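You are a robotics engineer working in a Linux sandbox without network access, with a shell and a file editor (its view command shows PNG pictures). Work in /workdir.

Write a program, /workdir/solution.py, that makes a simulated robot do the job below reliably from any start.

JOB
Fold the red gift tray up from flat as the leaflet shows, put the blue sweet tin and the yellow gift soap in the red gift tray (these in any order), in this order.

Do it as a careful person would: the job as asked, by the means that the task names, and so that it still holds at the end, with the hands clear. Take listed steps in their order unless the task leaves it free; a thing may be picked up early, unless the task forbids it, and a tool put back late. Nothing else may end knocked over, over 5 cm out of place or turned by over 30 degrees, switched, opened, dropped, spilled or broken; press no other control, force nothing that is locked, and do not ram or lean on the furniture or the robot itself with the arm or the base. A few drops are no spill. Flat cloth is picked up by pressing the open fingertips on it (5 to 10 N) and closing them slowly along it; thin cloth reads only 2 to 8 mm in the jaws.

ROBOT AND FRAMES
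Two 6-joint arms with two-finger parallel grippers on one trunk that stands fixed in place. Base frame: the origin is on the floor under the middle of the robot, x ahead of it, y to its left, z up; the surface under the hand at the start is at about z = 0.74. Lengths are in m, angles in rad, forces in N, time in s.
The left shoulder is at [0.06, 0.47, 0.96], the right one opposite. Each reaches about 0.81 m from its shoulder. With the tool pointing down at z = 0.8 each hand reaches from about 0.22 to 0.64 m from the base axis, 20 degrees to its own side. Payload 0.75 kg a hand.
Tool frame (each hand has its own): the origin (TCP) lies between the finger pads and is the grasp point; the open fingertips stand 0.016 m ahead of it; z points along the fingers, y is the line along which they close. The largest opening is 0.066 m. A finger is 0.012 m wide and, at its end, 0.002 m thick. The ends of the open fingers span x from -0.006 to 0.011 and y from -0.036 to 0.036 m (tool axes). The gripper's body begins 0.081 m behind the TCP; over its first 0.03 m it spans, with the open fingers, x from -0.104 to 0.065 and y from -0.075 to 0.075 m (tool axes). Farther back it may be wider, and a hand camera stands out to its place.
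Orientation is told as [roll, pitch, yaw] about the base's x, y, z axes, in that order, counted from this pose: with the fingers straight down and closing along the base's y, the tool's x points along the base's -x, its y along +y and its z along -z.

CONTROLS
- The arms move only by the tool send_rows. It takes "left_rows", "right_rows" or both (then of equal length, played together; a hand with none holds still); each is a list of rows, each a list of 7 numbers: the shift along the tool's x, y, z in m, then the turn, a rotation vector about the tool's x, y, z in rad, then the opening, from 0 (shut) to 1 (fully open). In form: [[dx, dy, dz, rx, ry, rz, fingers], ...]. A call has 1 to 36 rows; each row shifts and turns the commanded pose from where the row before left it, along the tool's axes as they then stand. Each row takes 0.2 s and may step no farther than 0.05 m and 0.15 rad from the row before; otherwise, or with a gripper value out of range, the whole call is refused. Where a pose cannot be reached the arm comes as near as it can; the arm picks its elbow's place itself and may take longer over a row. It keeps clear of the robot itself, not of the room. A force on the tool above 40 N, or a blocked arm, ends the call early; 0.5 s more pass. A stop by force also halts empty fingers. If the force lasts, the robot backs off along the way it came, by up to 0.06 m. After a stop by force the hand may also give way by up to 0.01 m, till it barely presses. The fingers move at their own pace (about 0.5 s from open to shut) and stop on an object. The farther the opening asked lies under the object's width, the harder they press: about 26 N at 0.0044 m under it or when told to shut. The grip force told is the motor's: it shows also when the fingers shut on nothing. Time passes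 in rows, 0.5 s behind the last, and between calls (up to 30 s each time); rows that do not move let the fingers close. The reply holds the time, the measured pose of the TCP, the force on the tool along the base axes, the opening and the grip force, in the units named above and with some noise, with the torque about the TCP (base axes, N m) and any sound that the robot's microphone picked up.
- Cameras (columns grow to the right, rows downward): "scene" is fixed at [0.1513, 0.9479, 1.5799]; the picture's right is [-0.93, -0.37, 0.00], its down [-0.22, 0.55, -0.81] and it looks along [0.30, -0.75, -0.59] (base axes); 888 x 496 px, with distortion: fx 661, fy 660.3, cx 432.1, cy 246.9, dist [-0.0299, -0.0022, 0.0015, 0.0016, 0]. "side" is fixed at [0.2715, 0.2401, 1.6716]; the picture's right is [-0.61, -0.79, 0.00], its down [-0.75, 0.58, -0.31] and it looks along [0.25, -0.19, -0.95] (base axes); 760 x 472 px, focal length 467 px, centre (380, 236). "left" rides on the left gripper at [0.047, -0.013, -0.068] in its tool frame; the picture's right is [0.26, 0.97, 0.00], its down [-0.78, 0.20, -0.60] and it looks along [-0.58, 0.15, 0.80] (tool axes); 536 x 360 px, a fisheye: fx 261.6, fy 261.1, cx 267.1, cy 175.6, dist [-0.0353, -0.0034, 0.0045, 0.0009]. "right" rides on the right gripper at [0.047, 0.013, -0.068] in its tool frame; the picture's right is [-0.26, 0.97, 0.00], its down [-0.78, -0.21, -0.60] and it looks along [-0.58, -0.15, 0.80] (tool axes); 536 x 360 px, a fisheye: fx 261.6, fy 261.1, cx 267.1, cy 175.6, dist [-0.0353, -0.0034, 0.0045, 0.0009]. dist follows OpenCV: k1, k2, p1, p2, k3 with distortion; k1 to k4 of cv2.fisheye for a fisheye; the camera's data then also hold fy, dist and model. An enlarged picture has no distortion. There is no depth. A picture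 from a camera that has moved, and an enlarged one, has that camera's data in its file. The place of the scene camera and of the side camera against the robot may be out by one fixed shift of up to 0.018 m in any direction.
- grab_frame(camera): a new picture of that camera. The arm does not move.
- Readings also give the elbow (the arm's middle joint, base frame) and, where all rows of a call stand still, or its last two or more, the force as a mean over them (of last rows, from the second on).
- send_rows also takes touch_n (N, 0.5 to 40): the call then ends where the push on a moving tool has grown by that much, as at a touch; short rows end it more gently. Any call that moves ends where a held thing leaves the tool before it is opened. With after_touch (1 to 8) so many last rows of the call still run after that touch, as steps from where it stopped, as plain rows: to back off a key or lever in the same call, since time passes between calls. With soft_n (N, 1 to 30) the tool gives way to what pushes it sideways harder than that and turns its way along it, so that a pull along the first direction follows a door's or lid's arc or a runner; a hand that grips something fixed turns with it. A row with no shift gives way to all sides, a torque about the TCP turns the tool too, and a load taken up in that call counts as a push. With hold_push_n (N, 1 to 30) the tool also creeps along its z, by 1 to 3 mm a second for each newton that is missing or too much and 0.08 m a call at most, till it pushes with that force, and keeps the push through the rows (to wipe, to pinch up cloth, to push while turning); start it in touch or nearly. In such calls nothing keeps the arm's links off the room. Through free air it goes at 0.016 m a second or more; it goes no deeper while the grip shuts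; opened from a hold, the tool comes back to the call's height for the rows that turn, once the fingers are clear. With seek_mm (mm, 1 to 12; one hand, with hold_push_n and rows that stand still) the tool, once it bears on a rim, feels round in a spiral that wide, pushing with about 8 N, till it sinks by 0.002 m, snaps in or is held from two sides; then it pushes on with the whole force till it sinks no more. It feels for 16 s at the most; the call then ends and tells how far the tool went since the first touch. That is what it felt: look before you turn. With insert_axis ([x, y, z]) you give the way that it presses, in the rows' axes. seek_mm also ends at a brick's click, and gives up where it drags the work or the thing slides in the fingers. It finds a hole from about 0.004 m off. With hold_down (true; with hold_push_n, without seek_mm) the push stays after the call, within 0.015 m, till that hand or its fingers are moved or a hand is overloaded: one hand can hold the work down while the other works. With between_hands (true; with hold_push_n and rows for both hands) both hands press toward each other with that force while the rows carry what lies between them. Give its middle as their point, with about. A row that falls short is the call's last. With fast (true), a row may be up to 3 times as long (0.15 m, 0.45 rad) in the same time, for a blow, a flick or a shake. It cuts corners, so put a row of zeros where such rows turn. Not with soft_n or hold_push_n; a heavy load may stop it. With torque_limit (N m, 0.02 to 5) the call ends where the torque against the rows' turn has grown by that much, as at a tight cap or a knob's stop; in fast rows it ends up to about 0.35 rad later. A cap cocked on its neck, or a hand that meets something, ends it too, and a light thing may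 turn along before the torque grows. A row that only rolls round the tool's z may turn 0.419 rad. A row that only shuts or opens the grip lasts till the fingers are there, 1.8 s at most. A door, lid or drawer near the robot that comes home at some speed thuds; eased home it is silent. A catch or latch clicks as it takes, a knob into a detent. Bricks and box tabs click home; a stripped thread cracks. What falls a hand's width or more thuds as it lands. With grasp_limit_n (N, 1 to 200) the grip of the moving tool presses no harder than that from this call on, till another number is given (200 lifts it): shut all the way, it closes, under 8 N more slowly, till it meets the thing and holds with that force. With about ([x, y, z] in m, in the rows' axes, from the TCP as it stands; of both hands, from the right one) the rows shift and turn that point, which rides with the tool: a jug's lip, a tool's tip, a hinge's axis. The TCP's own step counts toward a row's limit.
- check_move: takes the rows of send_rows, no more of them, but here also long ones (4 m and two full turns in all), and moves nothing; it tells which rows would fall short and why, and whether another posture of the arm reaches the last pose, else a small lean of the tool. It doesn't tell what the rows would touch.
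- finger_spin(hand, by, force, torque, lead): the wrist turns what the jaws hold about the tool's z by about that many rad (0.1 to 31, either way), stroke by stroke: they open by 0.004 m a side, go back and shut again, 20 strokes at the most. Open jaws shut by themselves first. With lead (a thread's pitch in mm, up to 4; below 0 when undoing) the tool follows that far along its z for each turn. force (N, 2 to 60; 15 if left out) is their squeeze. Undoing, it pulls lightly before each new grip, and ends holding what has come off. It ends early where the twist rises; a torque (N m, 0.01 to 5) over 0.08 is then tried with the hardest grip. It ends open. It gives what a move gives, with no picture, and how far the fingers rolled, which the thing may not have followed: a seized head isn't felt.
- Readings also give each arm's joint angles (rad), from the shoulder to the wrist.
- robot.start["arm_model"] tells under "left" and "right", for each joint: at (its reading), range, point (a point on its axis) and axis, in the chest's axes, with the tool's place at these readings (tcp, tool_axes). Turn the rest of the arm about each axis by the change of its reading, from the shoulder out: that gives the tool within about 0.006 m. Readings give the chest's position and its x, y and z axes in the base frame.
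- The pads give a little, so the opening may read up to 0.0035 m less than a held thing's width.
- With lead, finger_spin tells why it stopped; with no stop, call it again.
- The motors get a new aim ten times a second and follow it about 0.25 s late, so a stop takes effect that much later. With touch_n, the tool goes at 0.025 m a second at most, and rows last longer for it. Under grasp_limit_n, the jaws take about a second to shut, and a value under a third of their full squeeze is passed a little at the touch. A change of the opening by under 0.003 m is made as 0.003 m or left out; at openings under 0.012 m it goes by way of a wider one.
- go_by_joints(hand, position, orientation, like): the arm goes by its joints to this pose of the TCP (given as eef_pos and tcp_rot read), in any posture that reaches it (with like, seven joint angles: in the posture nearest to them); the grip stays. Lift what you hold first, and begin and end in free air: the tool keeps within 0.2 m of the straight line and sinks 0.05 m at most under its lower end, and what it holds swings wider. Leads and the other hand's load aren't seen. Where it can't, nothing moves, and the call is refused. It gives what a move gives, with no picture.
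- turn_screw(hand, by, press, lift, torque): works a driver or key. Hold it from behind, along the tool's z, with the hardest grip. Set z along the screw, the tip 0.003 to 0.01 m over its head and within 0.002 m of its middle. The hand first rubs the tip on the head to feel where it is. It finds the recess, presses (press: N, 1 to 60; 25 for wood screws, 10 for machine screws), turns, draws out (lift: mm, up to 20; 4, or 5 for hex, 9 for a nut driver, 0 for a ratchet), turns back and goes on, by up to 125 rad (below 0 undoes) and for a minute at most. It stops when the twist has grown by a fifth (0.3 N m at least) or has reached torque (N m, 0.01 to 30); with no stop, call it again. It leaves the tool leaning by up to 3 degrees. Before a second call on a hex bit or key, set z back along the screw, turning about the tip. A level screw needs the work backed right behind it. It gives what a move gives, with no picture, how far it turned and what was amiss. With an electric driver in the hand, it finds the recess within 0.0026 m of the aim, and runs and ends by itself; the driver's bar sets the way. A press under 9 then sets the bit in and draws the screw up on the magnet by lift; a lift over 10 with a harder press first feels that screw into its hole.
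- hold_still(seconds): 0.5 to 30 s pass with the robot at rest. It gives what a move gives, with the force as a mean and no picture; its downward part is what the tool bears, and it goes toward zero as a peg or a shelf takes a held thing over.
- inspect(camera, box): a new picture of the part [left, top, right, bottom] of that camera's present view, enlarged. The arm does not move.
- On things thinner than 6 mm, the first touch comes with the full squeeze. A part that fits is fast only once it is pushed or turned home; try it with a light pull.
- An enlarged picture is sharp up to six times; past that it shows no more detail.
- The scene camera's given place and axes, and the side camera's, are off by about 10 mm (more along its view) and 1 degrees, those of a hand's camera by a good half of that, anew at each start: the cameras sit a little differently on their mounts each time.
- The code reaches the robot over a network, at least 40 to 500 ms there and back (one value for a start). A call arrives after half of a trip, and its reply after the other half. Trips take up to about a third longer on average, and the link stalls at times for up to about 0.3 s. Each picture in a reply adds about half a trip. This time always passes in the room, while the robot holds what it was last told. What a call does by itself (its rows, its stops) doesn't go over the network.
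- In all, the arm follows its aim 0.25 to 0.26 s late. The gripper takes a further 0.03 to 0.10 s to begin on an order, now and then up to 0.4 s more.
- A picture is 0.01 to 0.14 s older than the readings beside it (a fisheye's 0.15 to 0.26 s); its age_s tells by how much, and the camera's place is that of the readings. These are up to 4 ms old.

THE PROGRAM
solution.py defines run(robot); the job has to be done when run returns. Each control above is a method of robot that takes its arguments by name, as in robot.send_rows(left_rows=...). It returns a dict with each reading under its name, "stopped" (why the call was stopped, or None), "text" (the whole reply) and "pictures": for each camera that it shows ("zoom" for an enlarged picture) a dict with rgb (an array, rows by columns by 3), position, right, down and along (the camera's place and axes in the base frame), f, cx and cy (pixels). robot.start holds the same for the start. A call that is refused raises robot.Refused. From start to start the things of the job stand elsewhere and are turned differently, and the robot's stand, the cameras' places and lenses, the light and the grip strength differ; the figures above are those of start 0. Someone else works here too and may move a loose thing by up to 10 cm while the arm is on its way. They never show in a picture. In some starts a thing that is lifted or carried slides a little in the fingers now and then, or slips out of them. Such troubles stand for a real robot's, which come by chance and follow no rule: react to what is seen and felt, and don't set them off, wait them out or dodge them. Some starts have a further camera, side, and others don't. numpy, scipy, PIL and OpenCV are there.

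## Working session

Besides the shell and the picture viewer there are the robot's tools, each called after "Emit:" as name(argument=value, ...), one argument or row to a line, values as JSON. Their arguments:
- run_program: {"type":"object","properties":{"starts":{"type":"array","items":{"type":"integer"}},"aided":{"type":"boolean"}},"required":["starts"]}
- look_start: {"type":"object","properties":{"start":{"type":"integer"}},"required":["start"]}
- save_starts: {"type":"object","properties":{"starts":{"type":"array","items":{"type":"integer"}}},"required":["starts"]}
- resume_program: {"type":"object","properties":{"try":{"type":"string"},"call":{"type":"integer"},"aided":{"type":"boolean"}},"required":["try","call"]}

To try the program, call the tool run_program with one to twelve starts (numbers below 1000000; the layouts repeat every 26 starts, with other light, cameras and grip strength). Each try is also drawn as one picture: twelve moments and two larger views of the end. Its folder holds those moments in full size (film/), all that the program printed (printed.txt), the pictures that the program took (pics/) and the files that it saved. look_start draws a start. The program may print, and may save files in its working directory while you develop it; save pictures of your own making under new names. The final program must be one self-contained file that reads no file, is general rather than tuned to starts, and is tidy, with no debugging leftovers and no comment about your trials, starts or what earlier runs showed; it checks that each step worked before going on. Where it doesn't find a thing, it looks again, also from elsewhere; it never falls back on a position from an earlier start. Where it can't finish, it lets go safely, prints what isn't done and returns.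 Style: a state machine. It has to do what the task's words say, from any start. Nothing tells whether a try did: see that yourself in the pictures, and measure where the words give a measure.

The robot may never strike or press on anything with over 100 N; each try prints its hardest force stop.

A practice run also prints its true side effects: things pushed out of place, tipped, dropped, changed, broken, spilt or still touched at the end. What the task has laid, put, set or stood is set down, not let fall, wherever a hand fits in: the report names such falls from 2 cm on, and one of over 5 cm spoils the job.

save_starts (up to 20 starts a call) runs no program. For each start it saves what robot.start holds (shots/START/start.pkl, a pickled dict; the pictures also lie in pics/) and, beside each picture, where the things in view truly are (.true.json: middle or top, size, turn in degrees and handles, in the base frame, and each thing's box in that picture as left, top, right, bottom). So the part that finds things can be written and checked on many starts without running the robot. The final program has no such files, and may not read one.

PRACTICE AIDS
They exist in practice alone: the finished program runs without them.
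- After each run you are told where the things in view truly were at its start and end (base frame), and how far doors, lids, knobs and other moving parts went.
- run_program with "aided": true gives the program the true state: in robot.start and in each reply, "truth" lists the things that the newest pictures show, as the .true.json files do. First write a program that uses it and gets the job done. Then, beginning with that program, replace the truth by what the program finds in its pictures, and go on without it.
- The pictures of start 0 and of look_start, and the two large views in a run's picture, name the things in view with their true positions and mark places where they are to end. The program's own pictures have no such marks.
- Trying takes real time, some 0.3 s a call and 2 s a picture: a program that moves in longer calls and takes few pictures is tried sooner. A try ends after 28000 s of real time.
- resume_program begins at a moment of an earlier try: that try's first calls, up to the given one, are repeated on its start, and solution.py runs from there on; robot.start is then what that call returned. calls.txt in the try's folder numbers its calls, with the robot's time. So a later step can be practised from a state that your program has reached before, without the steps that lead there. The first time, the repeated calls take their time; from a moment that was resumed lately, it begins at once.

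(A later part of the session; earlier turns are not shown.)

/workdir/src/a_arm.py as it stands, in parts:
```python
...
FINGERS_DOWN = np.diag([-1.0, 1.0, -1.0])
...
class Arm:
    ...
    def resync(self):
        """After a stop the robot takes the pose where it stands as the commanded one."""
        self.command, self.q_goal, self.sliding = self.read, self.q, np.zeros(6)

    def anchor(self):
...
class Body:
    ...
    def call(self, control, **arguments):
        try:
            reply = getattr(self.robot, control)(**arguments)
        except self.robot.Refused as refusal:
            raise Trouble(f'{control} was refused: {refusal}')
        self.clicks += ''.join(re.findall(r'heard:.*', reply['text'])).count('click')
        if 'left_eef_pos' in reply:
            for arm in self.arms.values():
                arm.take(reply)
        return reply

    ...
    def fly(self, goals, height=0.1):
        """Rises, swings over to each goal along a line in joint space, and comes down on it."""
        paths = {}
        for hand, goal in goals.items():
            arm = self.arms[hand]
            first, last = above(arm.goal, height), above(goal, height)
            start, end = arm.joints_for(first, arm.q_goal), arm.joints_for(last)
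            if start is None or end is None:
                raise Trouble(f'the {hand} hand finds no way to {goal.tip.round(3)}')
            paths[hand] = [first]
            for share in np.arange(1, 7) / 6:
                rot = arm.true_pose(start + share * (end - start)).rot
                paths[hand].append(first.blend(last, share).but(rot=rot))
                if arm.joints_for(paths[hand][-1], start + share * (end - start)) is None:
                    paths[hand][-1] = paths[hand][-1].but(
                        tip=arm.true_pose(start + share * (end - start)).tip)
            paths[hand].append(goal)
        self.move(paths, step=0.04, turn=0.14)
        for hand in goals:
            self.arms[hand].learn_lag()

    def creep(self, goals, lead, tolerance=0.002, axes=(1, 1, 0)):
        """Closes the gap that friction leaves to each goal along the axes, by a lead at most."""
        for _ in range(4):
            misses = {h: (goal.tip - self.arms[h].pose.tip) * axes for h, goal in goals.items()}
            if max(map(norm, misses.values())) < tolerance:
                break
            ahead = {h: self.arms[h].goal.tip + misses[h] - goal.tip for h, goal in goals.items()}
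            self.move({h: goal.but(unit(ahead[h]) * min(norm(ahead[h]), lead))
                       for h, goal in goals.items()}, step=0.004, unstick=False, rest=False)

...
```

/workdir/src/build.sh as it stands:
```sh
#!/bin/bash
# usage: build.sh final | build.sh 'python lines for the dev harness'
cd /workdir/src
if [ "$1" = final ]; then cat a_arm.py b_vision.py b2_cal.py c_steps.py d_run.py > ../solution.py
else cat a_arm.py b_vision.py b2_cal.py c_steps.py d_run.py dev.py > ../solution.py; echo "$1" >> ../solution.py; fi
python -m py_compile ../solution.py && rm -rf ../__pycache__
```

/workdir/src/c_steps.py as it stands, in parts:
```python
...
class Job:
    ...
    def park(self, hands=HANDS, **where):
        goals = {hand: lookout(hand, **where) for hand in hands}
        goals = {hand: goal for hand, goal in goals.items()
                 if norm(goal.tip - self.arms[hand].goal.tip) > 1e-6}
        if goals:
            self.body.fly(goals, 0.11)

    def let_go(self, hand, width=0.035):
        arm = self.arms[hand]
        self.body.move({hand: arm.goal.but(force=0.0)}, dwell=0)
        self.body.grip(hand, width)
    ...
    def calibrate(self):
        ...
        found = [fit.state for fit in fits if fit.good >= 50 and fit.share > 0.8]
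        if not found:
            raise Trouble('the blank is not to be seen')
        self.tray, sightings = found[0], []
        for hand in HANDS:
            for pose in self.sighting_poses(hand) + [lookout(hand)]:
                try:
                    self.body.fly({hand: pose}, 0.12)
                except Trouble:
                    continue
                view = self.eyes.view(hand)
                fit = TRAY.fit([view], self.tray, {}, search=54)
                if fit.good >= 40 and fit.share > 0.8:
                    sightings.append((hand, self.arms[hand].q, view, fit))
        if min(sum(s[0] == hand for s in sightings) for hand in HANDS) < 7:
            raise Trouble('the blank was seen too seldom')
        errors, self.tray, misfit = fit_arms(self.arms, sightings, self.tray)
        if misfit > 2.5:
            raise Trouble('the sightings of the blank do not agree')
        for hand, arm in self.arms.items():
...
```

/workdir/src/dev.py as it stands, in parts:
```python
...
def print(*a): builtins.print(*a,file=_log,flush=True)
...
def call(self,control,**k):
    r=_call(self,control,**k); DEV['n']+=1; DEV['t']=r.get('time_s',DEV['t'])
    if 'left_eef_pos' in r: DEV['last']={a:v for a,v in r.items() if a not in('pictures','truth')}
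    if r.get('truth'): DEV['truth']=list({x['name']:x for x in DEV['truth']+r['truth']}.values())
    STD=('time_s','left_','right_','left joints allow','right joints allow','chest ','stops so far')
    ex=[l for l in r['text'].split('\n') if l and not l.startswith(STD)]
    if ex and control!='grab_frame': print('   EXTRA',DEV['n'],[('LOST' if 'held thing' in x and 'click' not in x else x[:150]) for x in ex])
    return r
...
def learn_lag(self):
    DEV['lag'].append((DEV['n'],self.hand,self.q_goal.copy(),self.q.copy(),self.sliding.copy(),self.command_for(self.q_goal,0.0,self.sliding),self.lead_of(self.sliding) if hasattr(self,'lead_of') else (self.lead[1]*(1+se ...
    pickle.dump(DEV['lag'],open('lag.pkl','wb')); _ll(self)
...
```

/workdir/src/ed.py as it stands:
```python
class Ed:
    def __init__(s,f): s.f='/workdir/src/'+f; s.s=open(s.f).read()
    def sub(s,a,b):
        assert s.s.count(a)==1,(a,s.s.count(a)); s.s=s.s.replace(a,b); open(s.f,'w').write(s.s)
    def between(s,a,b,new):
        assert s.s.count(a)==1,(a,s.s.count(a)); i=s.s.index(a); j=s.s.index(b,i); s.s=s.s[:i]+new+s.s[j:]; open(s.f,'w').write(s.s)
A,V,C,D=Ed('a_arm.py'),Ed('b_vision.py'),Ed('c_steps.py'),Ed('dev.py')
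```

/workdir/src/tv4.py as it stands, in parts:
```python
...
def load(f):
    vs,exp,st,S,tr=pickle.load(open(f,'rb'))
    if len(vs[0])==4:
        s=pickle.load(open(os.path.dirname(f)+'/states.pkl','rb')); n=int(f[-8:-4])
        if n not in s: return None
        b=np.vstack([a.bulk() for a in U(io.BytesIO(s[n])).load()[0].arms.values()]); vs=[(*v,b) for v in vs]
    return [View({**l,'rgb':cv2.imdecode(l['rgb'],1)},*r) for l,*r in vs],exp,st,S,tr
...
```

```bash
cd /workdir; cat > src/k7.py <<'E'
import pickle,glob,numpy as np
np.set_printoptions(precision=0,suppress=True,linewidth=200)
for d in sorted(glob.glob('runs/071*')):
    L=pickle.load(open(d+'/lag.pkl','rb'))
    for h in ('left','right'):
        R=[r for r in L if r[1]==h]
        s=np.array([r[4] for r in R]); need=np.array([r[6]+r[2]-r[3] for r in R])*1000
        o=''
        for j in range(6):
            o+=' |'
            for w in (1,-1):
                v=need[s[:,j]==w,j]; o+=f' {np.median(v):4.0f}±{np.std(v):<2.0f}' if len(v) else '      -'
        print(d[-2:],h[0],o)
for d,h in (('8','left'),('2','left')):
  L=pickle.load(open(f'runs/071_start{d}/lag.pkl','rb'))
  for r in L:
    if r[1]==h: print(r[0],np.round(r[8]*1000),'s',r[4][1:3].round(1).tolist(),'lead',r[6][1:3]*1000,'need',(r[6]+r[2]-r[3])[1:]*1000,'e',r[7]*1000,'q',r[2][1:3].round(2).tolist())
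E
python src/k7.py
```

```text
10 l  |      -      - |    9±6       - |    9±8       - |   15±5       - |      -  -10±4  |      -   -6±5 
10 r  |      -      - |   -1±6    -3±0  |   -1±14      - |   31±10      - |      -   -1±7  |    4±0   -14±11
17 l  |      -      - |   -8±2       - |    5±3       - |   36±4    15±0  |      -   -5±3  |    1±0   -20±6 
17 r  |      -      - |   12±3   -35±0  |   10±6       - |    5±1     2±0  |      -  -15±4  |   -0±1    -3±2 
t2 l  |      -      - |   14±13      - |    1±18      - |  -13±4    -5±0  |      -    1±10 |   15±0     6±4 
t2 r  |      -      - |   12±7       - |    7±7       - |   -1±2    -9±0  |      -   -7±4  |    6±1     2±5 
t8 l  |      -      - |   -5±5       - |    2±5       - |   37±6       - |      -   -4±4  |      -  -18±8 
t8 r  |      -      - |   -3±4   -20±0  |   -2±4       - |   26±8    15±1  |      -   -0±4  |   -4±5   -10±9 
1 [330. 360. 950.] s [0.0, 0.0] lead [-7.  0.] need [  0.  -8.  16.  -0. -14.] e [-1.  3. -0.] q [-0.17, 2.08]
5 [424.  15. 866.] s [0.0, 0.0] lead [-7.  0.] need [-10. -19.  12.   5.  -8.] e [ 2.  4. -6.] q [1.04, 0.55]
7 [392. 190. 882.] s [0.0, 0.0] lead [-7.  0.] need [-29.   2.  24.   4. -10.] e [ -0.   3. -11.] q [0.22, 1.97]
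9 [417. 171. 847.] s [1.0, 1.0] lead [8. 8.] need [  4.  -1.  29.   7. -14.] e [-1.  6. -6.] q [0.26, 2.13]
11 [382.  93. 896.] s [0.0, 0.0] lead [-8. -3.] need [-16. -11.  11.   2.  -2.] e [ 2.  4. -5.] q [0.82, 0.93]
13 [424.  83. 817.] s [1.0, 1.0] lead [6. 3.] need [ -9.   3.  16.  -1. -10.] e [ 1.  6. -9.] q [1.0, 0.77]
15 [320. 107. 904.] s [0.0, 0.0] lead [-11.  -3.] need [-43.  -5.  19.  -5. -15.] e [  2.   4. -13.] q [0.21, 1.92]
17 [367.   6. 884.] s [0.0, 0.0] lead [-11.  -3.] need [ -7. -13.  23.   7.  -0.] e [ 1.  3. -4.] q [0.92, 0.81]
19 [364. -15. 911.] s [0.0, 0.0] lead [-11.  -3.] need [-44.  -5.  23.   2.  -3.] e [  0.   4. -22.] q [0.72, 1.01]
21 [433. -17. 862.] s [0.0, 0.0] lead [-11.  -3.] need [-39.   2.  36. -11. -26.] e [ -0.   4. -17.] q [0.57, 1.56]
23 [300. 250. 930.] s [0.0, 0.0] lead [-11.  -3.] need [-27.  -2.  15.   6. -13.] e [ 1.  0. -5.] q [-0.03, 2.0]
45 [469.  78. 803.] s [1.0, 1.0] lead [-0.  3.] need [ -1.  -5.  30.  -1. -12.] e [-0.  5. -4.] q [0.8, 1.18]
46 [300. 250. 930.] s [0.0, 0.0] lead [-11.  -5.] need [-29.  -0.  21.   2. -13.] e [ 2.  1. -5.] q [-0.04, 2.0]
47 [375. 180. 800.] s [1.0, 1.0] lead [-1. -2.] need [ -5.  -1.  48.   2. -36.] e [ 2.  1. -1.] q [0.33, 2.05]
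48 [300. 250. 930.] s [0.0, 0.0] lead [-13.  -5.] need [-28.  -8.  26.   4. -23.] e [ 0.  2. -6.] q [-0.04, 2.0]
49 [331.  78. 803.] s [1.0, 1.0] lead [-3. -1.] need [ -8.   3.  45.  -1. -29.] e [ 2.  2. -2.] q [0.44, 1.85]
50 [300. 250. 930.] s [0.0, 0.0] lead [-14.  -3.] need [-29.  -6.  19.   7. -17.] e [-0.  0. -6.] q [-0.04, 2.0]
51 [425. 180. 800.] s [1.0, 1.0] lead [-6.  1.] need [ -3.   5.  36.  -7. -25.] e [3. 2. 2.] q [0.42, 1.88]
52 [300. 250. 930.] s [0.0, 0.0] lead [-13.  -2.] need [-30.  -1.  20.   4. -19.] e [ 1.  0. -5.] q [-0.04, 2.0]
53 [327.  55. 797.] s [1.0, 1.0] lead [-4.  4.] need [-14.   7.  37.  -3. -21.] e [ 3.  3. -4.] q [0.5, 1.76]
54 [300. 250. 930.] s [0.0, 0.0] lead [-14.  -1.] need [-32.   1.  22.  -1. -19.] e [ 0.  0. -5.] q [-0.04, 2.0]
55 [469.  78. 803.] s [1.0, 1.0] lead [-7.  6.] need [-12.  15.  29.  -8. -13.] e [ 1.  0. -1.] q [0.8, 1.18]
56 [300. 250. 930.] s [0.0, 0.0] lead [-14.   1.] need [-31.  -5.  20.   5.  -7.] e [ 1.  2. -7.] q [-0.04, 2.0]
57 [375. 180. 800.] s [1.0, 1.0] lead [-7. 11.] need [  1.   0.  36.  -4. -24.] e [-1.  3.  0.] q [0.33, 2.05]
58 [300. 250. 930.] s [0.0, 0.0] lead [-12.  -2.] need [-30.  -6.  23.   3. -16.] e [-0.  2. -7.] q [-0.04, 2.0]
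59 [331.  78. 803.] s [1.0, 1.0] lead [-2.  5.] need [ -9.   8.  40.  -5. -29.] e [ 1.  1. -3.] q [0.44, 1.85]
60 [300. 250. 930.] s [0.0, 0.0] lead [-14.  -1.] need [-34.   1.  22.  -1. -23.] e [-1. -0. -6.] q [-0.04, 2.0]
61 [425. 180. 800.] s [1.0, 1.0] lead [-6.  7.] need [  3.  -1.  28.  -9. -19.] e [-1.  3.  2.] q [0.42, 1.88]
62 [300. 250. 930.] s [0.0, 0.0] lead [-11.  -3.] need [-29.  -4.  22.   4. -15.] e [ 1.  1. -6.] q [-0.04, 2.0]
63 [327.  55. 797.] s [1.0, 1.0] lead [-1.  2.] need [ -6.   1.  37.  -7. -28.] e [ 0.  2. -3.] q [0.5, 1.76]
64 [300. 250. 930.] s [0.0, 0.0] lead [-13.  -3.] need [-27.  -3.  22.   4. -11.] e [ 1. -0. -4.] q [-0.04, 2.0]
1 [330. 360. 950.] s [0.0, 0.0] lead [-7.  0.] need [-4.  7. -8. -9.  8.] e [1. 1. 3.] q [-0.16, 2.07]
5 [458.   7. 901.] s [0.0, 0.0] lead [-7.  0.] need [ 1. -6.  0. -3. -4.] e [-1.  1.  3.] q [0.84, 0.82]
7 [451. 227. 856.] s [1.0, 1.0] lead [8. 8.] need [  7.   2.  -8. -10.   4.] e [-3. -0. -2.] q [0.24, 2.11]
9 [417. 171. 847.] s [1.0, 1.0] lead [7. 5.] need [  7.   5. -20.  -7.  17.] e [ 1. -1.  1.] q [0.27, 2.12]
11 [391. 187. 905.] s [0.0, 0.0] lead [-8. -2.] need [ 4. -6. -7. -1.  6.] e [1. 2. 4.] q [0.57, 1.32]
13 [468. -43. 821.] s [1.0, 1.0] lead [7. 5.] need [-29.  64.  -5. -35.  15.] e [ 4.  1. -3.] q [1.13, 0.53]
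16 [320. 107. 904.] s [0.0, 0.0] lead [-11.   1.] need [-10.  -6.   3.   2.  -7.] e [ 3.  3. -1.] q [0.21, 1.92]
18 [471. -28. 890.] s [0.0, 0.0] lead [-11.   1.] need [ 18. -30.  -9.  13.  11.] e [2. 4. 8.] q [0.88, 0.79]
20 [419.  12. 898.] s [0.0, 0.0] lead [-11.   1.] need [-21.  -3. -21.   0.  16.] e [ 3.  3. -7.] q [0.45, 1.59]
22 [300. 250. 930.] s [0.0, 0.0] lead [-11.   1.] need [ -1.  -7. -16.  10.   5.] e [2. 1. 1.] q [-0.03, 2.0]
44 [469.  78. 803.] s [1.0, 1.0] lead [ 1. 11.] need [ 12.  -4. -11.   2.   4.] e [3. 3. 2.] q [0.8, 1.17]
45 [300. 250. 930.] s [0.0, 0.0] lead [-8. -2.] need [ -2.  -8. -15.  11.  18.] e [ 3.  2. -0.] q [-0.04, 2.0]
46 [375. 180. 800.] s [1.0, 1.0] lead [7. 5.] need [ 14.   2. -19.   1.  13.] e [2. 0. 3.] q [0.34, 2.04]
47 [300. 250. 930.] s [0.0, 0.0] lead [-5. -3.] need [  7. -16.  -9.  19.   2.] e [1. 1. 0.] q [-0.04, 2.0]
48 [331.  78. 803.] s [1.0, 1.0] lead [11.  3.] need [ 22.  -4. -17.  -0.  11.] e [1. 1. 4.] q [0.45, 1.84]
49 [300. 250. 930.] s [0.0, 0.0] lead [-2. -5.] need [  5. -13.  -8.  17.   6.] e [ 3.  2. -0.] q [-0.04, 2.0]
50 [425. 180. 800.] s [1.0, 1.0] lead [17. -1.] need [ 21.  -3. -18.   1.   6.] e [1. 1. 2.] q [0.43, 1.88]
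51 [300. 250. 930.] s [0.0, 0.0] lead [-1. -5.] need [  2.  -4. -10.  14.   4.] e [ 4. -0.  1.] q [-0.04, 2.0]
52 [327.  55. 797.] s [1.0, 1.0] lead [20. -2.] need [14.  1. -8.  3.  2.] e [ 3.  1. -2.] q [0.51, 1.75]
53 [300. 250. 930.] s [0.0, 0.0] lead [-3. -4.] need [ 11. -12. -10.   9.  -0.] e [1. 2. 2.] q [-0.04, 2.0]
54 [469.  78. 803.] s [1.0, 1.0] lead [16. -1.] need [ 14.  -4. -14.   1.   7.] e [ 1.  3. -2.] q [0.8, 1.17]
55 [300. 250. 930.] s [0.0, 0.0] lead [-4. -5.] need [  4.  -9. -14.  10.  15.] e [3. 2. 2.] q [-0.04, 2.0]
56 [375. 180. 800.] s [1.0, 1.0] lead [15. -3.] need [ 12.   4. -16.   3.   5.] e [ 2. -2.  1.] q [0.34, 2.04]
57 [300. 250. 930.] s [0.0, 0.0] lead [-5. -3.] need [  5. -11. -11.  10.   8.] e [2. 3. 1.] q [-0.04, 2.0]
58 [331.  78. 803.] s [1.0, 1.0] lead [13.  2.] need [ 22.  -8. -16.   2.   9.] e [1. 4. 1.] q [0.45, 1.84]
59 [300. 250. 930.] s [0.0, 0.0] lead [-2. -6.] need [  2.  -8. -15.  13.   7.] e [ 2. -0.  1.] q [-0.04, 2.0]
60 [425. 180. 800.] s [1.0, 1.0] lead [18. -4.] need [ 21.   1. -27.  -9.  19.] e [2. 1. 2.] q [0.43, 1.88]
61 [300. 250. 930.] s [0.0, 0.0] lead [-1. -5.] need [ 10.  -9. -11.   8.  11.] e [3. 2. 2.] q [-0.04, 2.0]
62 [327.  55. 797.] s [1.0, 1.0] lead [20. -1.] need [ 19.  -9. -13.   7.   3.] e [ 3.  3. -2.] q [0.51, 1.75]
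63 [300. 250. 930.] s [0.0, 0.0] lead [-1. -7.] need [ 10.  -4. -15.   9.  11.] e [ 3. -0.  5.] q [-0.04, 2.0]
```

```bash
cd /workdir; grep -h "LOST" runs/070_start*/log.txt | wc -l; grep -rhoi "[^.;']*the commanded[^']*" runs/*/printed.txt runs/*/log.txt runs/*/calls.txt 2>/dev/null | sed 's/[0-9.]\+/N/g' | sort | uniq -c | sort -rn | head -8; grep -rh "held thing" runs/0[0-5]*/printed.txt runs/0[0-5]*/log.txt 2>/dev/null | head -3 | cut -c1-700; sed -n 121,123p runs/070_start8/calls.txt | cut -c1-400; ./lg 070_start8 117 131
```

```text
27
     53  the commanded pose is now the measured one
     24  the commanded pose is now the mea
      9  the commanded pose is now the me
      8  the commanded pose now lies on the row
      5  the commanded pose is now the m
      4  the commanded pose is now the 
   EXTRA 33 ['stopped in row 1 (left hand): the held thing left the tool; ']
   EXTRA 202 ['stopped in row 6 (left hand): the held thing left the tool; ']
   EXTRA 191 ['stopped in row 7 (left hand): the held thing left the tool; the commanded pose is now the ']
121 307.4 s send_rows
122 308.6 s send_rows
123 323.4 s hold_still
117 overfold:1246 (418,-5,0) F76 |l 72,83,3 e0,7,-15 F12,-7,0 w66.0
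118 overfold:1247 (419,-7,0) F76 |l 72,81,3 e2,3,0 F-4,4,13 w66.0
119 overfold:1250 (419,-7,-1) F91 |l 62,81,24 e-1,-1,0 F-4,2,20 w64.7
120 overfold:1252 (419,-7,-1) F91 |l 62,81,24 e-1,-1,0 F-7,3,22 w64.7
 EXTRA 121 ['LOST']
122 overfold:1253 (419,-6,0) F143 LF-9 RF-9 |l 51,81,11 e4,1,1 F4,-4,7 w22.1
124 overfold:1255 (414,-6,0) F85 |l 68,81,24 e-2,2,1 F-1,1,5 w65.3
125 overfold:1256 rise (414,-6,0) F85 |l 68,80,97 e-3,1,-3 F1,0,-5 w66.0
126 look:1042 park (414,-6,0) F85 |l -114,254,194 e0,-2,4 F7,-6,0 w66.0
[129 332s] SEEN (426,-4,0) F87 g529 0.99 TRUE (414,-6,0) F85
[129 332s] STATE raise_wall near wall
130 pinch_up:1279 fly (414,-6,0) F85 |l -81,77,41 e2,-3,12 F-1,1,2 w66.0 |r -79,-73,39 e3,3,9 F0,0,0 w65.7
131 pinch_up:1280 land (414,-6,0) F85 |l -80,77,27 e2,-3,10 F2,-1,1 w66.0 |r -80,-74,23 e2,2,6 F-2,-2,0 w65.7
```

```bash
cd /workdir; grep -rh "commanded pose now lies" runs/*/printed.txt runs/*/log.txt | head -3 | cut -c1-600;  grep -rh "held thing" runs/*/printed.txt runs/*/log.txt 2>/dev/null | sed 's/EXTRA [0-9]*//; s/row [0-9]*/row N/' | sort | uniq -c | cut -c1-500
python - <<'E'
import re,glob,numpy as np
# z error of free flights against LOST events
for d in sorted(glob.glob('runs/070_start*'))[:5]:
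    o=[]
    for l in open(d+'/log.txt'):
        if 'LOST' in l: o.append('LOST')
        elif ' park ' in l and 'calibrate' not in l:
            o.append(''.join(f'{h}{z}' for h,z in re.findall(r'\|(\w) \S+ e\S+,\S+,(-?\d+) ',l)))
    print(d[-7:],' '.join(o))
E
```

```text
   EXTRA 245 ["stopped in row 3 (right hand): the force on the tool changed by as much as was asked; the commanded pose now lies on the row's line, as far along as t"]
letting go with the right hand: stopped in row 3 (right hand): the force on the tool changed by as much as was asked; the commanded pose now lies on the row's line, as far along as the tool got
   EXTRA 301 ["stopped in row 3 (right hand): the force on the tool changed by as much as was asked; the commanded pose now lies on the row's line, as far along as t"]
      2     ['stopped in row N (left hand): the held thing left the tool; ']
      4     ['stopped in row N (left hand): the held thing left the tool; the commanded pose is now the ']
start10 l2r-5 l1 l-0r-7 l-0r-7 r-5 l1 r-5 l1 r-3 r-4 l1 l-1 l-1 l-1 LOST l-2 r1 r-0 LOST LOST LOST r-0 l-1 l-0 r0
start17 l-2r2 l-5r0 l-5r1 l-6r1 l-5r1 l-6r1 l-5r0 r1 LOST l2 r-1 l0 r2 r2 l1 l-0 l-2 l1 LOST LOST LOST l2 r1 r0 LOST LOST r1 l1 l-1 r3
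_start2 l7r-1 r-0 l5r-1 l7r-0 l6r0 l7r2 l6r1 l6r-1 l7r2 l6r2 l7r1 l6r1 l7r2 l6r1 l7r3 l6r0
_start3 l2r2 r-2 l-0 l-2r-1 l-1r-2 r-2 l-0 r-4 l-1 r-4 r-5 l-0 l-1 l-3 l-3 l-2
_start4 l-1r-1 l-2 r-1 l-2r-2 LOST r-1 l1 r-4 l2 r-1 r-2 l2 l2 l1 l2 LOST LOST l2 r-1 r0 LOST LOST r-0 l0 l-2 r2
```

```bash
cd /workdir/src; ./build.sh "RESUME=[('070_start17',111),('070_start8',91)]
def check(self,name):
    self.body.move({h:[lookout(h).but(UP*0.04+AHEAD*0.02),lookout(h)] for h in HANDS})
    print('CHECK',name,*[f'{h} {(a.pose.tip-a.goal.tip)*1000} {turn_of(a.pose.rot@a.goal.rot.T)*1000} cmd-read {(a.command[0]-a.read[0])*1000}' for h,a in self.arms.items()])
def rejoin(self):
    for h,a in self.arms.items():
        r=self.body.call('go_by_joints',hand=h,position=a.command[0].tolist(),orientation=Rotation.from_matrix(a.command[1]@FINGERS_DOWN.T).as_euler('xyz').tolist(),like=DEV['last'][h+'_joint angles'])
        print(r['time_s'],r['text'][-300:] if h=='left' else '')
_c2=Body.call
def call2(self,control,**k):
    before={h:a.read[0] for h,a in self.arms.items()}
    r=_c2(self,control,**k)
    if r.get('stopped') or DEV.get('after'): print('STOP',r['stopped'],*[f'{h} moved {(a.read[0]-before[h])*1000} cmd-read {(a.command[0]-a.read[0])*1000}' for h,a in self.arms.items()])
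    DEV['after']=r.get('stopped')
    return r
Body.call=call2
Arm.learn_lag=lambda self:None
_rw=Job.raise_wall
def rw(self,wall):
    check(self,'a'); check(self,'a2'); rejoin(self); check(self,'rejoined'); _rw(self,wall); self.park(); check(self,'after'); rejoin(self); check(self,'rejoined'); return ('done',)
Job.raise_wall=rw"
```

```text
(no output)
```

Emit:
resume_program(
  try="070_start17",
  call=111,
  aided=true,
)

```text
start 17: the program ran to its end; ended at 425 s after 43 calls; force stops 0; side effects: none; picture: runs/072_start17/film.png
truly, at the start (base frame, m): red gift tray middle [0.392, -0.025, 0.741], turned 64.0 degrees; blue sweet tin middle [0.639, 0.362, 0.76], turned 29.0 degrees; red gift tray inside top [0.389, -0.023, 0.742], turned 64.0 degrees; yellow gift soap middle [0.583, -0.303, 0.756], turned -17.0 degrees; red gift tray left front ear middle [0.418, -0.189, 0.741], turned to 0.0 degrees (shut 90.0, open 0.0); red gift tray left wall top middle [0.321, -0.169, 0.741], turned to 0.0 degrees (shut 90.0, open 0.0); red gift tray left inner wall middle [0.309, -0.194, 0.741], turned to 0.0 degrees (shut 90.0, open 0.0); red gift tray left outer wall middle [0.334, -0.143, 0.741], turned to 0.0 degrees (shut 90.0, open 0.0); watch pillow middle [0.38, 0.645, 0.758], turned -90.0 degrees; red gift tray left back ear middle [0.247, -0.104, 0.741], turned to 0.0 degrees (shut 90.0, open 0.0); red gift tray front wall middle [0.479, -0.068, 0.741], turned to 0.0 degrees (shut 90.0, open 0.0); ring pad middle [0.38, 0.555, 0.758], turned -90.0 degrees; red gift tray back wall middle [0.305, 0.018, 0.741], turned to 0.0 degrees (shut 90.0, open 0.0); teal box lid middle [0.525, 0.6, 0.763], turned -90.0 degrees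; red gift tray right outer wall middle [0.45, 0.093, 0.741], turned to 0.0 degrees (shut 90.0, open 0.0); red gift tray right front ear middle [0.538, 0.054, 0.741], turned to 0.0 degrees (shut 90.0, open 0.0)
truly, at the end (base frame, m): red gift tray middle [0.421, -0.001, 0.741], turned 90.0 degrees; blue sweet tin middle [0.639, 0.362, 0.76], turned 29.0 degrees; red gift tray inside top [0.417, -0.001, 0.742], turned 90.0 degrees; yellow gift soap middle [0.583, -0.303, 0.756], turned -17.0 degrees; red gift tray left back ear middle [0.325, -0.135, 0.741], turned to 0.2 degrees (shut 90.0, open 0.0); red gift tray right back ear middle [0.326, 0.135, 0.741], turned to 0.4 degrees (shut 90.0, open 0.0); red gift tray left inner wall middle [0.42, -0.189, 0.741], turned to 0.0 degrees (shut 90.0, open 0.0); red gift tray right inner wall middle [0.422, 0.188, 0.741], turned to 0.0 degrees (shut 90.0, open 0.0); red gift tray left wall top middle [0.42, -0.161, 0.741], turned to -0.1 degrees (shut 90.0, open 0.0); red gift tray right wall top middle [0.422, 0.16, 0.741], turned to -0.1 degrees (shut 90.0, open 0.0); red gift tray left outer wall middle [0.42, -0.133, 0.741], turned to 0.0 degrees (shut 90.0, open 0.0); red gift tray right outer wall middle [0.422, 0.131, 0.741], turned to 0.0 degrees (shut 90.0, open 0.0); red gift tray right front ear middle [0.494, 0.134, 0.765], turned to 0.2 degrees (shut 90.0, open 0.0); red gift tray left front ear middle [0.493, -0.136, 0.766], turned to 0.3 degrees (shut 90.0, open 0.0); red gift tray back wall middle [0.324, 0.0, 0.741], turned to 0.1 degrees (shut 90.0, open 0.0); red gift tray front wall middle [0.494, -0.001, 0.767], turned to 85.5 degrees (shut 90.0, open 0.0)
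truly, parts that move: red gift tray left front ear turns from 90 (shut) to 0 (open) degrees: 0 at the start, -11.6 to 0.3 on the way, 0.3 at the end; red gift tray left wall top turns from 90 (shut) to 0 (open) degrees: 0 at the start, -0.1 to 0 on the way, -0.1 at the end; red gift tray left inner wall turns from 90 (shut) to 0 (open) degrees: 0 at the start, 0 to 0.2 on the way, 0 at the end; red gift tray left outer wall turns from 90 (shut) to 0 (open) degrees: 0 at the start, -0.1 to 0.3 on the way, 0 at the end; red gift tray left back ear turns from 90 (shut) to 0 (open) degrees: 0 at the start, 0 to 0.3 on the way, 0.2 at the end; red gift tray front wall turns from 90 (shut) to 0 (open) degrees: 0 at the start, 0 to 143.3 on the way, 85.5 at the end; red gift tray back wall turns from 90 (shut) to 0 (open) degrees: 0 at the start, 0 to 0.1 on the way, 0.1 at the end; red gift tray right outer wall turns from 90 (shut) to 0 (open) degrees: 0 at the start, 0 to 0.5 on the way, 0 at the end
```

```bash
cd /workdir; grep -v '^  \.' runs/072*/log.txt | cut -c1-330
```

```text
RESUMED 070_start17 111
[111 0s] STATE raise_wall far wall
CHECK a left [ 1.648  2.087 -3.81 ] [19.208 -2.267 -4.831] cmd-read [-0.597 -2.202  9.086] right [ 0.604 -1.737  1.458] [ 2.49  -6.501 -0.686] cmd-read [0.586 1.256 0.793]
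CHECK a2 left [ 2.124  2.279 -4.142] [17.904 -6.561 -4.732] cmd-read [-0.997 -2.402  9.386] right [ 1.249 -0.989  2.357] [ 4.986 -9.099  1.316] cmd-read [-0.014  0.556 -0.107]
293.9 1.2]
right_torque: [-0.01, -0.14, 0.01]
right_gripper_width: 0.066
right_gripper_force: 0.0
right_joint angles: [0.738, -0.03, 0.0, 1.986, 0.002, 1.19, -0.614]
right_elbow: [0.097, -0.4361, 1.262]
chest position: [-0.0001, 0.0001, 0.96]
chest axes: [[1.0, 0.0, 0.0], [0.0, 1.0, 0.0], [0.0, 0.0, 1.0]]
295.0 
CHECK rejoined left [ 0.108  1.211 -2.771] [ 7.952 10.272  4.014] cmd-read [ 0.703 -1.602  8.086] right [-0.388 -2.727 -2.633] [-8.433  4.129 -5.763] cmd-read [1.386 2.056 4.893]
CHECK after left [-1.29   0.173 -4.197] [8.798 6.263 1.168] cmd-read [ 2.203 -0.502  9.486] right [-0.88  -2.051 -4.82 ] [-9.77   2.434 -5.696] cmd-read [1.886 1.356 7.093]
421.0 2, 0.5]
right_torque: [-0.01, 0.1, 0.03]
right_gripper_width: 0.0656
right_gripper_force: 0.1
right_joint angles: [0.744, -0.016, 0.0, 1.993, -0.003, 1.187, -0.6]
right_elbow: [0.1, -0.4331, 1.261]
chest position: [0.0, -0.0001, 0.9601]
chest axes: [[1.0, 0.0, 0.0], [0.0, 1.0, 0.0], [0.0, 0.0, 1.0]]
422.1 
CHECK rejoined left [-0.91   0.7   -2.789] [10.696  6.603  0.065] cmd-read [ 1.803 -1.002  8.086] right [-0.588 -1.948 -4.423] [-9.601  3.377 -3.722] cmd-read [1.586 1.256 6.693]
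The tray is folded, and the tin and the soap are in it.
[154 424s] END (421,-1,0) F86
```

```bash
cd /workdir/src; cat > e.py <<'E'
from ed import *
A.sub('''        """After a stop the robot takes the pose where it stands as the commanded one."""
        self.command, self.q_goal, self.sliding = self.read, self.q, np.zeros(6)
''','''        """After a stop the robot takes about the pose where it stands as the commanded one."""
        self.command, self.q_goal, self.sliding = self.read, self.q, np.zeros(6)
        self.adrift = True
''')
A.sub("""                for arm in self.arms.values():
                    arm.command = arm.read
""","""                for arm in self.arms.values():
                    arm.command, arm.adrift = arm.read, True
""")
A.sub('''    def creep(self''','''    def rejoin(self, hand):
        """Rows are relative: in free air, one absolute move makes the commanded pose known again."""
        arm = self.arms[hand]
        tcp, rot = arm.command
        self.call('go_by_joints', hand=hand, position=tcp.tolist(),
                  orientation=Rotation.from_matrix(rot @ FINGERS_DOWN).as_euler('xyz').tolist(),
                  like=np.insert(arm.q, 2, 0).tolist())
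        arm.adrift = False

    def creep(self''')
A.sub("""        for hand in goals:
            self.arms[hand].learn_lag()
""","""        for hand in goals:
            if not self.arms[hand].adrift:
                self.arms[hand].learn_lag()
""")
C.sub("""        if goals:
            self.body.fly(goals, 0.11)
""","""        if goals:
            self.body.fly(goals, 0.11)
        for hand in hands:
            if self.arms[hand].adrift:
                self.body.rejoin(hand)
""")
C.sub("""                except Trouble:
                    continue
""","""                except Trouble:
                    self.park([hand])
                    continue
""")
E
python e.py; ./build.sh "
def probe(self):
    self.park()
    tray=Frame(0.4,0,0)
    for k in range(2):
      for side,x in ((1,0.375),(-1,0.425)):
        T=Frame(x,0,0)
        self.body.fly({h:Pose(T.at(side*0.127,SIDE[h]*0.078,0.06),across_wall(T,h,side,0.08,WALL_TILT,-1),OPEN).by_finger(side*T.across) for h in HANDS},0.12)
        self.body.move({h:a.goal.but(UP*0.04) for h,a in self.arms.items()}); [a.learn_lag() for a in self.arms.values()]
        self.park()
        self.body.fly({h:leaning_home(self.arms[h],T.at(0,SIDE[h]*0.18,0.06),0.3) for h in HANDS},0.12)
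        for d in (AHEAD,-AHEAD,LEFT,-LEFT):
            self.body.move({h:a.goal.but(d*0.03) for h,a in self.arms.items()},step=0.008); [a.learn_lag() for a in self.arms.values()]
        self.park()
      self.body.fly({'left':on_wall(tray,'left',-1,0.055,1.5,0.3,1).but(UP*0.03),'right':on_ear(tray,'right',1,1.5,0,1).but(UP*0.03)},0.12)
      self.park()
    return ('done',)
_ll=lambda self:None
Job.calibrate=probe"
```

```text
(no output)
```

Emit:
run_program(
  starts=[2,8,17,10],
  aided=true,
)

```text
start 2: the program ran to its end; ended at 152 s after 43 calls; force stops 0; side effects: none; picture: runs/073_start2/film.png
truly, at the start (base frame, m): red gift tray middle [0.494, -0.047, 0.741], turned -66.0 degrees; blue sweet tin middle [0.491, 0.455, 0.76], turned -33.0 degrees; red gift tray inside top [0.497, -0.045, 0.742], turned -66.0 degrees; yellow gift soap middle [0.352, -0.235, 0.756], turned 67.0 degrees; red gift tray front wall middle [0.405, -0.086, 0.741], turned to 0.0 degrees (shut 90.0, open 0.0); red gift tray left front ear middle [0.352, 0.038, 0.741], turned to 0.0 degrees (shut 90.0, open 0.0); red gift tray right front ear middle [0.46, -0.209, 0.741], turned to 0.0 degrees (shut 90.0, open 0.0); red gift tray left outer wall middle [0.44, 0.074, 0.741], turned to 0.0 degrees (shut 90.0, open 0.0); red gift tray right outer wall middle [0.547, -0.168, 0.741], turned to 0.0 degrees (shut 90.0, open 0.0); red gift tray left inner wall middle [0.418, 0.125, 0.741], turned to 0.0 degrees (shut 90.0, open 0.0); red gift tray left wall top middle [0.429, 0.1, 0.741], turned to 0.0 degrees (shut 90.0, open 0.0); red gift tray right wall top middle [0.558, -0.194, 0.741], turned to 0.0 degrees (shut 90.0, open 0.0); red gift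 tray right inner wall middle [0.569, -0.219, 0.741], turned to 0.0 degrees (shut 90.0, open 0.0); red gift tray back wall middle [0.582, -0.008, 0.741], turned to 0.0 degrees (shut 90.0, open 0.0); red gift tray left back ear middle [0.527, 0.115, 0.741], turned to 0.0 degrees (shut 90.0, open 0.0); red gift tray right back ear middle [0.635, -0.132, 0.741], turned to 0.0 degrees (shut 90.0, open 0.0)
truly, at the end (base frame, m): red gift tray middle [0.494, -0.047, 0.741], turned -66.0 degrees; blue sweet tin middle [0.491, 0.455, 0.76], turned -33.0 degrees; red gift tray inside top [0.497, -0.045, 0.742], turned -66.0 degrees; yellow gift soap middle [0.352, -0.235, 0.756], turned 67.0 degrees; red gift tray right front ear middle [0.46, -0.209, 0.741], turned to 0.0 degrees (shut 90.0, open 0.0); red gift tray left inner wall middle [0.418, 0.125, 0.741], turned to 0.0 degrees (shut 90.0, open 0.0); red gift tray front wall middle [0.405, -0.086, 0.741], turned to 0.0 degrees (shut 90.0, open 0.0); red gift tray left wall top middle [0.429, 0.1, 0.741], turned to 0.0 degrees (shut 90.0, open 0.0); red gift tray left front ear middle [0.352, 0.038, 0.741], turned to 0.0 degrees (shut 90.0, open 0.0); red gift tray left outer wall middle [0.44, 0.074, 0.741], turned to 0.0 degrees (shut 90.0, open 0.0); red gift tray right outer wall middle [0.547, -0.168, 0.741], turned to 0.0 degrees (shut 90.0, open 0.0); red gift tray right wall top middle [0.558, -0.194, 0.741], turned to 0.0 degrees (shut 90.0, open 0.0); red gift tray left back ear middle [0.527, 0.115, 0.741], turned to 0.0 degrees (shut 90.0, open 0.0); red gift tray right inner wall middle [0.569, -0.219, 0.741], turned to 0.0 degrees (shut 90.0, open 0.0); red gift tray right back ear middle [0.635, -0.132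, 0.741], turned to 0.0 degrees (shut 90.0, open 0.0); ring pad middle [0.38, 0.605, 0.758], turned -90.0 degrees
truly, parts that move: red gift tray front wall turns from 90 (shut) to 0 (open) degrees: 0 at the start, 0 to 0 on the way, 0 at the end; red gift tray left front ear turns from 90 (shut) to 0 (open) degrees: 0 at the start, 0 to 0 on the way, 0 at the end; red gift tray right front ear turns from 90 (shut) to 0 (open) degrees: 0 at the start, 0 to 0 on the way, 0 at the end; red gift tray left outer wall turns from 90 (shut) to 0 (open) degrees: 0 at the start, 0 to 0 on the way, 0 at the end; red gift tray right outer wall turns from 90 (shut) to 0 (open) degrees: 0 at the start, 0 to 0 on the way, 0 at the end; red gift tray left inner wall turns from 90 (shut) to 0 (open) degrees: 0 at the start, 0 to 0 on the way, 0 at the end; red gift tray left wall top turns from 90 (shut) to 0 (open) degrees: 0 at the start, 0 to 0 on the way, 0 at the end; red gift tray right wall top turns from 90 (shut) to 0 (open) degrees: 0 at the start, 0 to 0 on the way, 0 at the end

start 8: the program ran to its end; ended at 153 s after 43 calls; force stops 0; side effects: none; picture: runs/073_start8/film.png
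truly, at the start (base frame, m): red gift tray middle [0.419, 0.028, 0.741], turned 112.0 degrees; blue sweet tin middle [0.679, 0.221, 0.76], turned 138.0 degrees; red gift tray inside top [0.416, 0.026, 0.742], turned 112.0 degrees; yellow gift soap middle [0.561, -0.246, 0.756], turned -50.0 degrees; watch pillow middle [0.43, 0.695, 0.758], turned -90.0 degrees; ring pad middle [0.43, 0.605, 0.758], turned -90.0 degrees; lantern panel middle [0.609, -0.74, 0.796], turned -90.0 degrees; lantern panel middle [0.646, -0.74, 0.796], turned -90.0 degrees; teal box lid middle [0.575, 0.65, 0.763], turned -90.0 degrees; battery candle middle [0.62, -0.61, 0.768], turned -90.0 degrees; lantern panel middle [0.683, -0.74, 0.796], turned -90.0 degrees; panel rack middle [0.665, -0.74, 0.752], turned -90.0 degrees
truly, at the end (base frame, m): red gift tray middle [0.419, 0.028, 0.741], turned 112.0 degrees; blue sweet tin middle [0.679, 0.221, 0.76], turned 138.0 degrees; red gift tray inside top [0.416, 0.026, 0.742], turned 112.0 degrees; yellow gift soap middle [0.561, -0.246, 0.756], turned -50.0 degrees; red gift tray right inner wall middle [0.349, 0.202, 0.741], turned to 0.0 degrees (shut 90.0, open 0.0); red gift tray right wall top middle [0.359, 0.176, 0.741], turned to 0.0 degrees (shut 90.0, open 0.0); red gift tray right outer wall middle [0.37, 0.15, 0.741], turned to 0.0 degrees (shut 90.0, open 0.0); red gift tray right back ear middle [0.28, 0.117, 0.741], turned to 0.0 degrees (shut 90.0, open 0.0); red gift tray left back ear middle [0.382, -0.133, 0.741], turned to 0.0 degrees (shut 90.0, open 0.0); red gift tray right front ear middle [0.457, 0.189, 0.741], turned to 0.0 degrees (shut 90.0, open 0.0); red gift tray left inner wall middle [0.49, -0.147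, 0.741], turned to 0.0 degrees (shut 90.0, open 0.0); red gift tray left wall top middle [0.48, -0.121, 0.741], turned to 0.0 degrees (shut 90.0, open 0.0); red gift tray left outer wall middle [0.469, -0.095, 0.741], turned to 0.0 degrees (shut 90.0, open 0.0); red gift tray back wall middle [0.329, -0.009, 0.741], turned to 0.0 degrees (shut 90.0, open 0.0); red gift tray front wall middle [0.509, 0.064, 0.741], turned to 0.0 degrees (shut 90.0, open 0.0); red gift tray left front ear middle [0.559, -0.062, 0.741], turned to 0.0 degrees (shut 90.0, open 0.0)
truly, parts that move: red gift tray right inner wall turns from 90 (shut) to 0 (open) degrees: 0 at the start, 0 to 0 on the way, 0 at the end; red gift tray right wall top turns from 90 (shut) to 0 (open) degrees: 0 at the start, 0 to 0 on the way, 0 at the end; red gift tray right outer wall turns from 90 (shut) to 0 (open) degrees: 0 at the start, 0 to 0 on the way, 0 at the end; red gift tray right back ear turns from 90 (shut) to 0 (open) degrees: 0 at the start, 0 to 0 on the way, 0 at the end; red gift tray left back ear turns from 90 (shut) to 0 (open) degrees: 0 at the start, 0 to 0 on the way, 0 at the end; red gift tray right front ear turns from 90 (shut) to 0 (open) degrees: 0 at the start, 0 to 0 on the way, 0 at the end; red gift tray left inner wall turns from 90 (shut) to 0 (open) degrees: 0 at the start, 0 to 0 on the way, 0 at the end; red gift tray left wall top turns from 90 (shut) to 0 (open) degrees: 0 at the start, 0 to 0 on the way, 0 at the end

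start 17: the program ran to its end; ended at 157 s after 43 calls; force stops 0; side effects: none; picture: runs/073_start17/film.png
truly, at the start (base frame, m): red gift tray middle [0.392, -0.025, 0.741], turned 64.0 degrees; blue sweet tin middle [0.639, 0.362, 0.76], turned 29.0 degrees; red gift tray inside top [0.389, -0.023, 0.742], turned 64.0 degrees; yellow gift soap middle [0.583, -0.303, 0.756], turned -17.0 degrees; red gift tray left front ear middle [0.418, -0.189, 0.741], turned to 0.0 degrees (shut 90.0, open 0.0); red gift tray left wall top middle [0.321, -0.169, 0.741], turned to 0.0 degrees (shut 90.0, open 0.0); red gift tray left inner wall middle [0.309, -0.194, 0.741], turned to 0.0 degrees (shut 90.0, open 0.0); red gift tray left outer wall middle [0.334, -0.143, 0.741], turned to 0.0 degrees (shut 90.0, open 0.0); watch pillow middle [0.38, 0.645, 0.758], turned -90.0 degrees; red gift tray left back ear middle [0.247, -0.104, 0.741], turned to 0.0 degrees (shut 90.0, open 0.0); red gift tray front wall middle [0.479, -0.068, 0.741], turned to 0.0 degrees (shut 90.0, open 0.0); ring pad middle [0.38, 0.555, 0.758], turned -90.0 degrees; red gift tray back wall middle [0.305, 0.018, 0.741], turned to 0.0 degrees (shut 90.0, open 0.0); teal box lid middle [0.525, 0.6, 0.763], turned -90.0 degrees; red gift tray right outer wall middle [0.45, 0.093, 0.741], turned to 0.0 degrees (shut 90.0, open 0.0); red gift tray right front ear middle [0.538, 0.054, 0.741], turned to 0.0 degrees (shut 90.0, open 0.0)
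truly, at the end (base frame, m): red gift tray middle [0.392, -0.025, 0.741], turned 64.0 degrees; blue sweet tin middle [0.639, 0.362, 0.76], turned 29.0 degrees; red gift tray inside top [0.389, -0.023, 0.742], turned 64.0 degrees; yellow gift soap middle [0.583, -0.303, 0.756], turned -17.0 degrees; red gift tray left inner wall middle [0.309, -0.194, 0.741], turned to 0.0 degrees (shut 90.0, open 0.0); red gift tray left wall top middle [0.321, -0.169, 0.741], turned to 0.0 degrees (shut 90.0, open 0.0); red gift tray left outer wall middle [0.334, -0.143, 0.741], turned to 0.0 degrees (shut 90.0, open 0.0); red gift tray left front ear middle [0.418, -0.189, 0.741], turned to 0.0 degrees (shut 90.0, open 0.0); red gift tray right back ear middle [0.366, 0.138, 0.741], turned to 0.0 degrees (shut 90.0, open 0.0); red gift tray left back ear middle [0.247, -0.104, 0.741], turned to 0.0 degrees (shut 90.0, open 0.0); red gift tray right inner wall middle [0.475, 0.144, 0.741], turned to 0.0 degrees (shut 90.0, open 0.0); red gift tray right wall top middle [0.463, 0.119, 0.741], turned to 0.0 degrees (shut 90.0, open 0.0); red gift tray right outer wall middle [0.45, 0.093, 0.741], turned to 0.0 degrees (shut 90.0, open 0.0); red gift tray back wall middle [0.305, 0.018, 0.741], turned to 0.0 degrees (shut 90.0, open 0.0); red gift tray front wall middle [0.479, -0.068, 0.741], turned to 0.0 degrees (shut 90.0, open 0.0); ring pad middle [0.38, 0.555, 0.758], turned -90.0 degrees
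truly, parts that move: red gift tray left front ear turns from 90 (shut) to 0 (open) degrees: 0 at the start, 0 to 0 on the way, 0 at the end; red gift tray left wall top turns from 90 (shut) to 0 (open) degrees: 0 at the start, 0 to 0 on the way, 0 at the end; red gift tray left inner wall turns from 90 (shut) to 0 (open) degrees: 0 at the start, 0 to 0 on the way, 0 at the end; red gift tray left outer wall turns from 90 (shut) to 0 (open) degrees: 0 at the start, 0 to 0 on the way, 0 at the end; red gift tray left back ear turns from 90 (shut) to 0 (open) degrees: 0 at the start, 0 to 0 on the way, 0 at the end; red gift tray front wall turns from 90 (shut) to 0 (open) degrees: 0 at the start, 0 to 0 on the way, 0 at the end; red gift tray back wall turns from 90 (shut) to 0 (open) degrees: 0 at the start, 0 to 0 on the way, 0 at the end; red gift tray right outer wall turns from 90 (shut) to 0 (open) degrees: 0 at the start, 0 to 0 on the way, 0 at the end

start 10: the program ran to its end; ended at 143 s after 43 calls; force stops 0; side effects: none; picture: runs/073_start10/film.png
truly, at the start (base frame, m): red gift tray middle [0.468, 0.002, 0.741], turned -63.0 degrees; blue sweet tin middle [0.47, 0.285, 0.76], turned 39.0 degrees; red gift tray inside top [0.471, 0.004, 0.742], turned -63.0 degrees; yellow gift soap middle [0.65, -0.247, 0.756], turned -147.0 degrees; red gift tray left inner wall middle [0.382, 0.17, 0.741], turned to 0.0 degrees (shut 90.0, open 0.0); red gift tray left wall top middle [0.395, 0.145, 0.741], turned to 0.0 degrees (shut 90.0, open 0.0); red gift tray left outer wall middle [0.408, 0.119, 0.741], turned to 0.0 degrees (shut 90.0, open 0.0); red gift tray left back ear middle [0.491, 0.166, 0.741], turned to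 0.0 degrees (shut 90.0, open 0.0); red gift tray left front ear middle [0.321, 0.079, 0.741], turned to 0.0 degrees (shut 90.0, open 0.0); red gift tray back wall middle [0.554, 0.046, 0.741], turned to 0.0 degrees (shut 90.0, open 0.0); red gift tray front wall middle [0.381, -0.042, 0.741], turned to 0.0 degrees (shut 90.0, open 0.0); lantern panel middle [0.609, -0.74, 0.796], turned -90.0 degrees; lantern panel middle [0.646, -0.74, 0.796], turned -90.0 degrees; battery candle middle [0.62, -0.61, 0.768], turned -90.0 degrees; lantern panel middle [0.683, -0.74, 0.796], turned -90.0 degrees; panel rack middle [0.665, -0.74, 0.752], turned -90.0 degrees
truly, at the end (base frame, m): red gift tray middle [0.468, 0.002, 0.741], turned -63.0 degrees; blue sweet tin middle [0.47, 0.285, 0.76], turned 39.0 degrees; red gift tray inside top [0.471, 0.004, 0.742], turned -63.0 degrees; yellow gift soap middle [0.65, -0.247, 0.756], turned -147.0 degrees; red gift tray left inner wall middle [0.382, 0.17, 0.741], turned to 0.0 degrees (shut 90.0, open 0.0); red gift tray left wall top middle [0.395, 0.145, 0.741], turned to 0.0 degrees (shut 90.0, open 0.0); red gift tray left outer wall middle [0.408, 0.119, 0.741], turned to 0.0 degrees (shut 90.0, open 0.0); red gift tray right front ear middle [0.444, -0.162, 0.741], turned to 0.0 degrees (shut 90.0, open 0.0); red gift tray left front ear middle [0.321, 0.079, 0.741], turned to 0.0 degrees (shut 90.0, open 0.0); red gift tray left back ear middle [0.491, 0.166, 0.741], turned to 0.0 degrees (shut 90.0, open 0.0); red gift tray front wall middle [0.381, -0.042, 0.741], turned to 0.0 degrees (shut 90.0, open 0.0); red gift tray right outer wall middle [0.528, -0.116, 0.741], turned to 0.0 degrees (shut 90.0, open 0.0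); red gift tray right wall top middle [0.541, -0.141, 0.741], turned to 0.0 degrees (shut 90.0, open 0.0); red gift tray right inner wall middle [0.553, -0.166, 0.741], turned to 0.0 degrees (shut 90.0, open 0.0); red gift tray back wall middle [0.554, 0.046, 0.741], turned to 0.0 degrees (shut 90.0, open 0.0); red gift tray right back ear middle [0.614, -0.075, 0.741], turned to 0.0 degrees (shut 90.0, open 0.0)
truly, parts that move: red gift tray left inner wall turns from 90 (shut) to 0 (open) degrees: 0 at the start, 0 to 0 on the way, 0 at the end; red gift tray left wall top turns from 90 (shut) to 0 (open) degrees: 0 at the start, 0 to 0 on the way, 0 at the end; red gift tray left outer wall turns from 90 (shut) to 0 (open) degrees: 0 at the start, 0 to 0 on the way, 0 at the end; red gift tray left back ear turns from 90 (shut) to 0 (open) degrees: 0 at the start, 0 to 0 on the way, 0 at the end; red gift tray left front ear turns from 90 (shut) to 0 (open) degrees: 0 at the start, 0 to 0 on the way, 0 at the end; red gift tray back wall turns from 90 (shut) to 0 (open) degrees: 0 at the start, 0 to 0 on the way, 0 at the end; red gift tray front wall turns from 90 (shut) to 0 (open) degrees: 0 at the start, 0 to 0 on the way, 0 at the end; red gift tray right front ear turns from 90 (shut) to 0 (open) degrees: 0 at the start, 0 to 0 on the way, 0 at the end
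```

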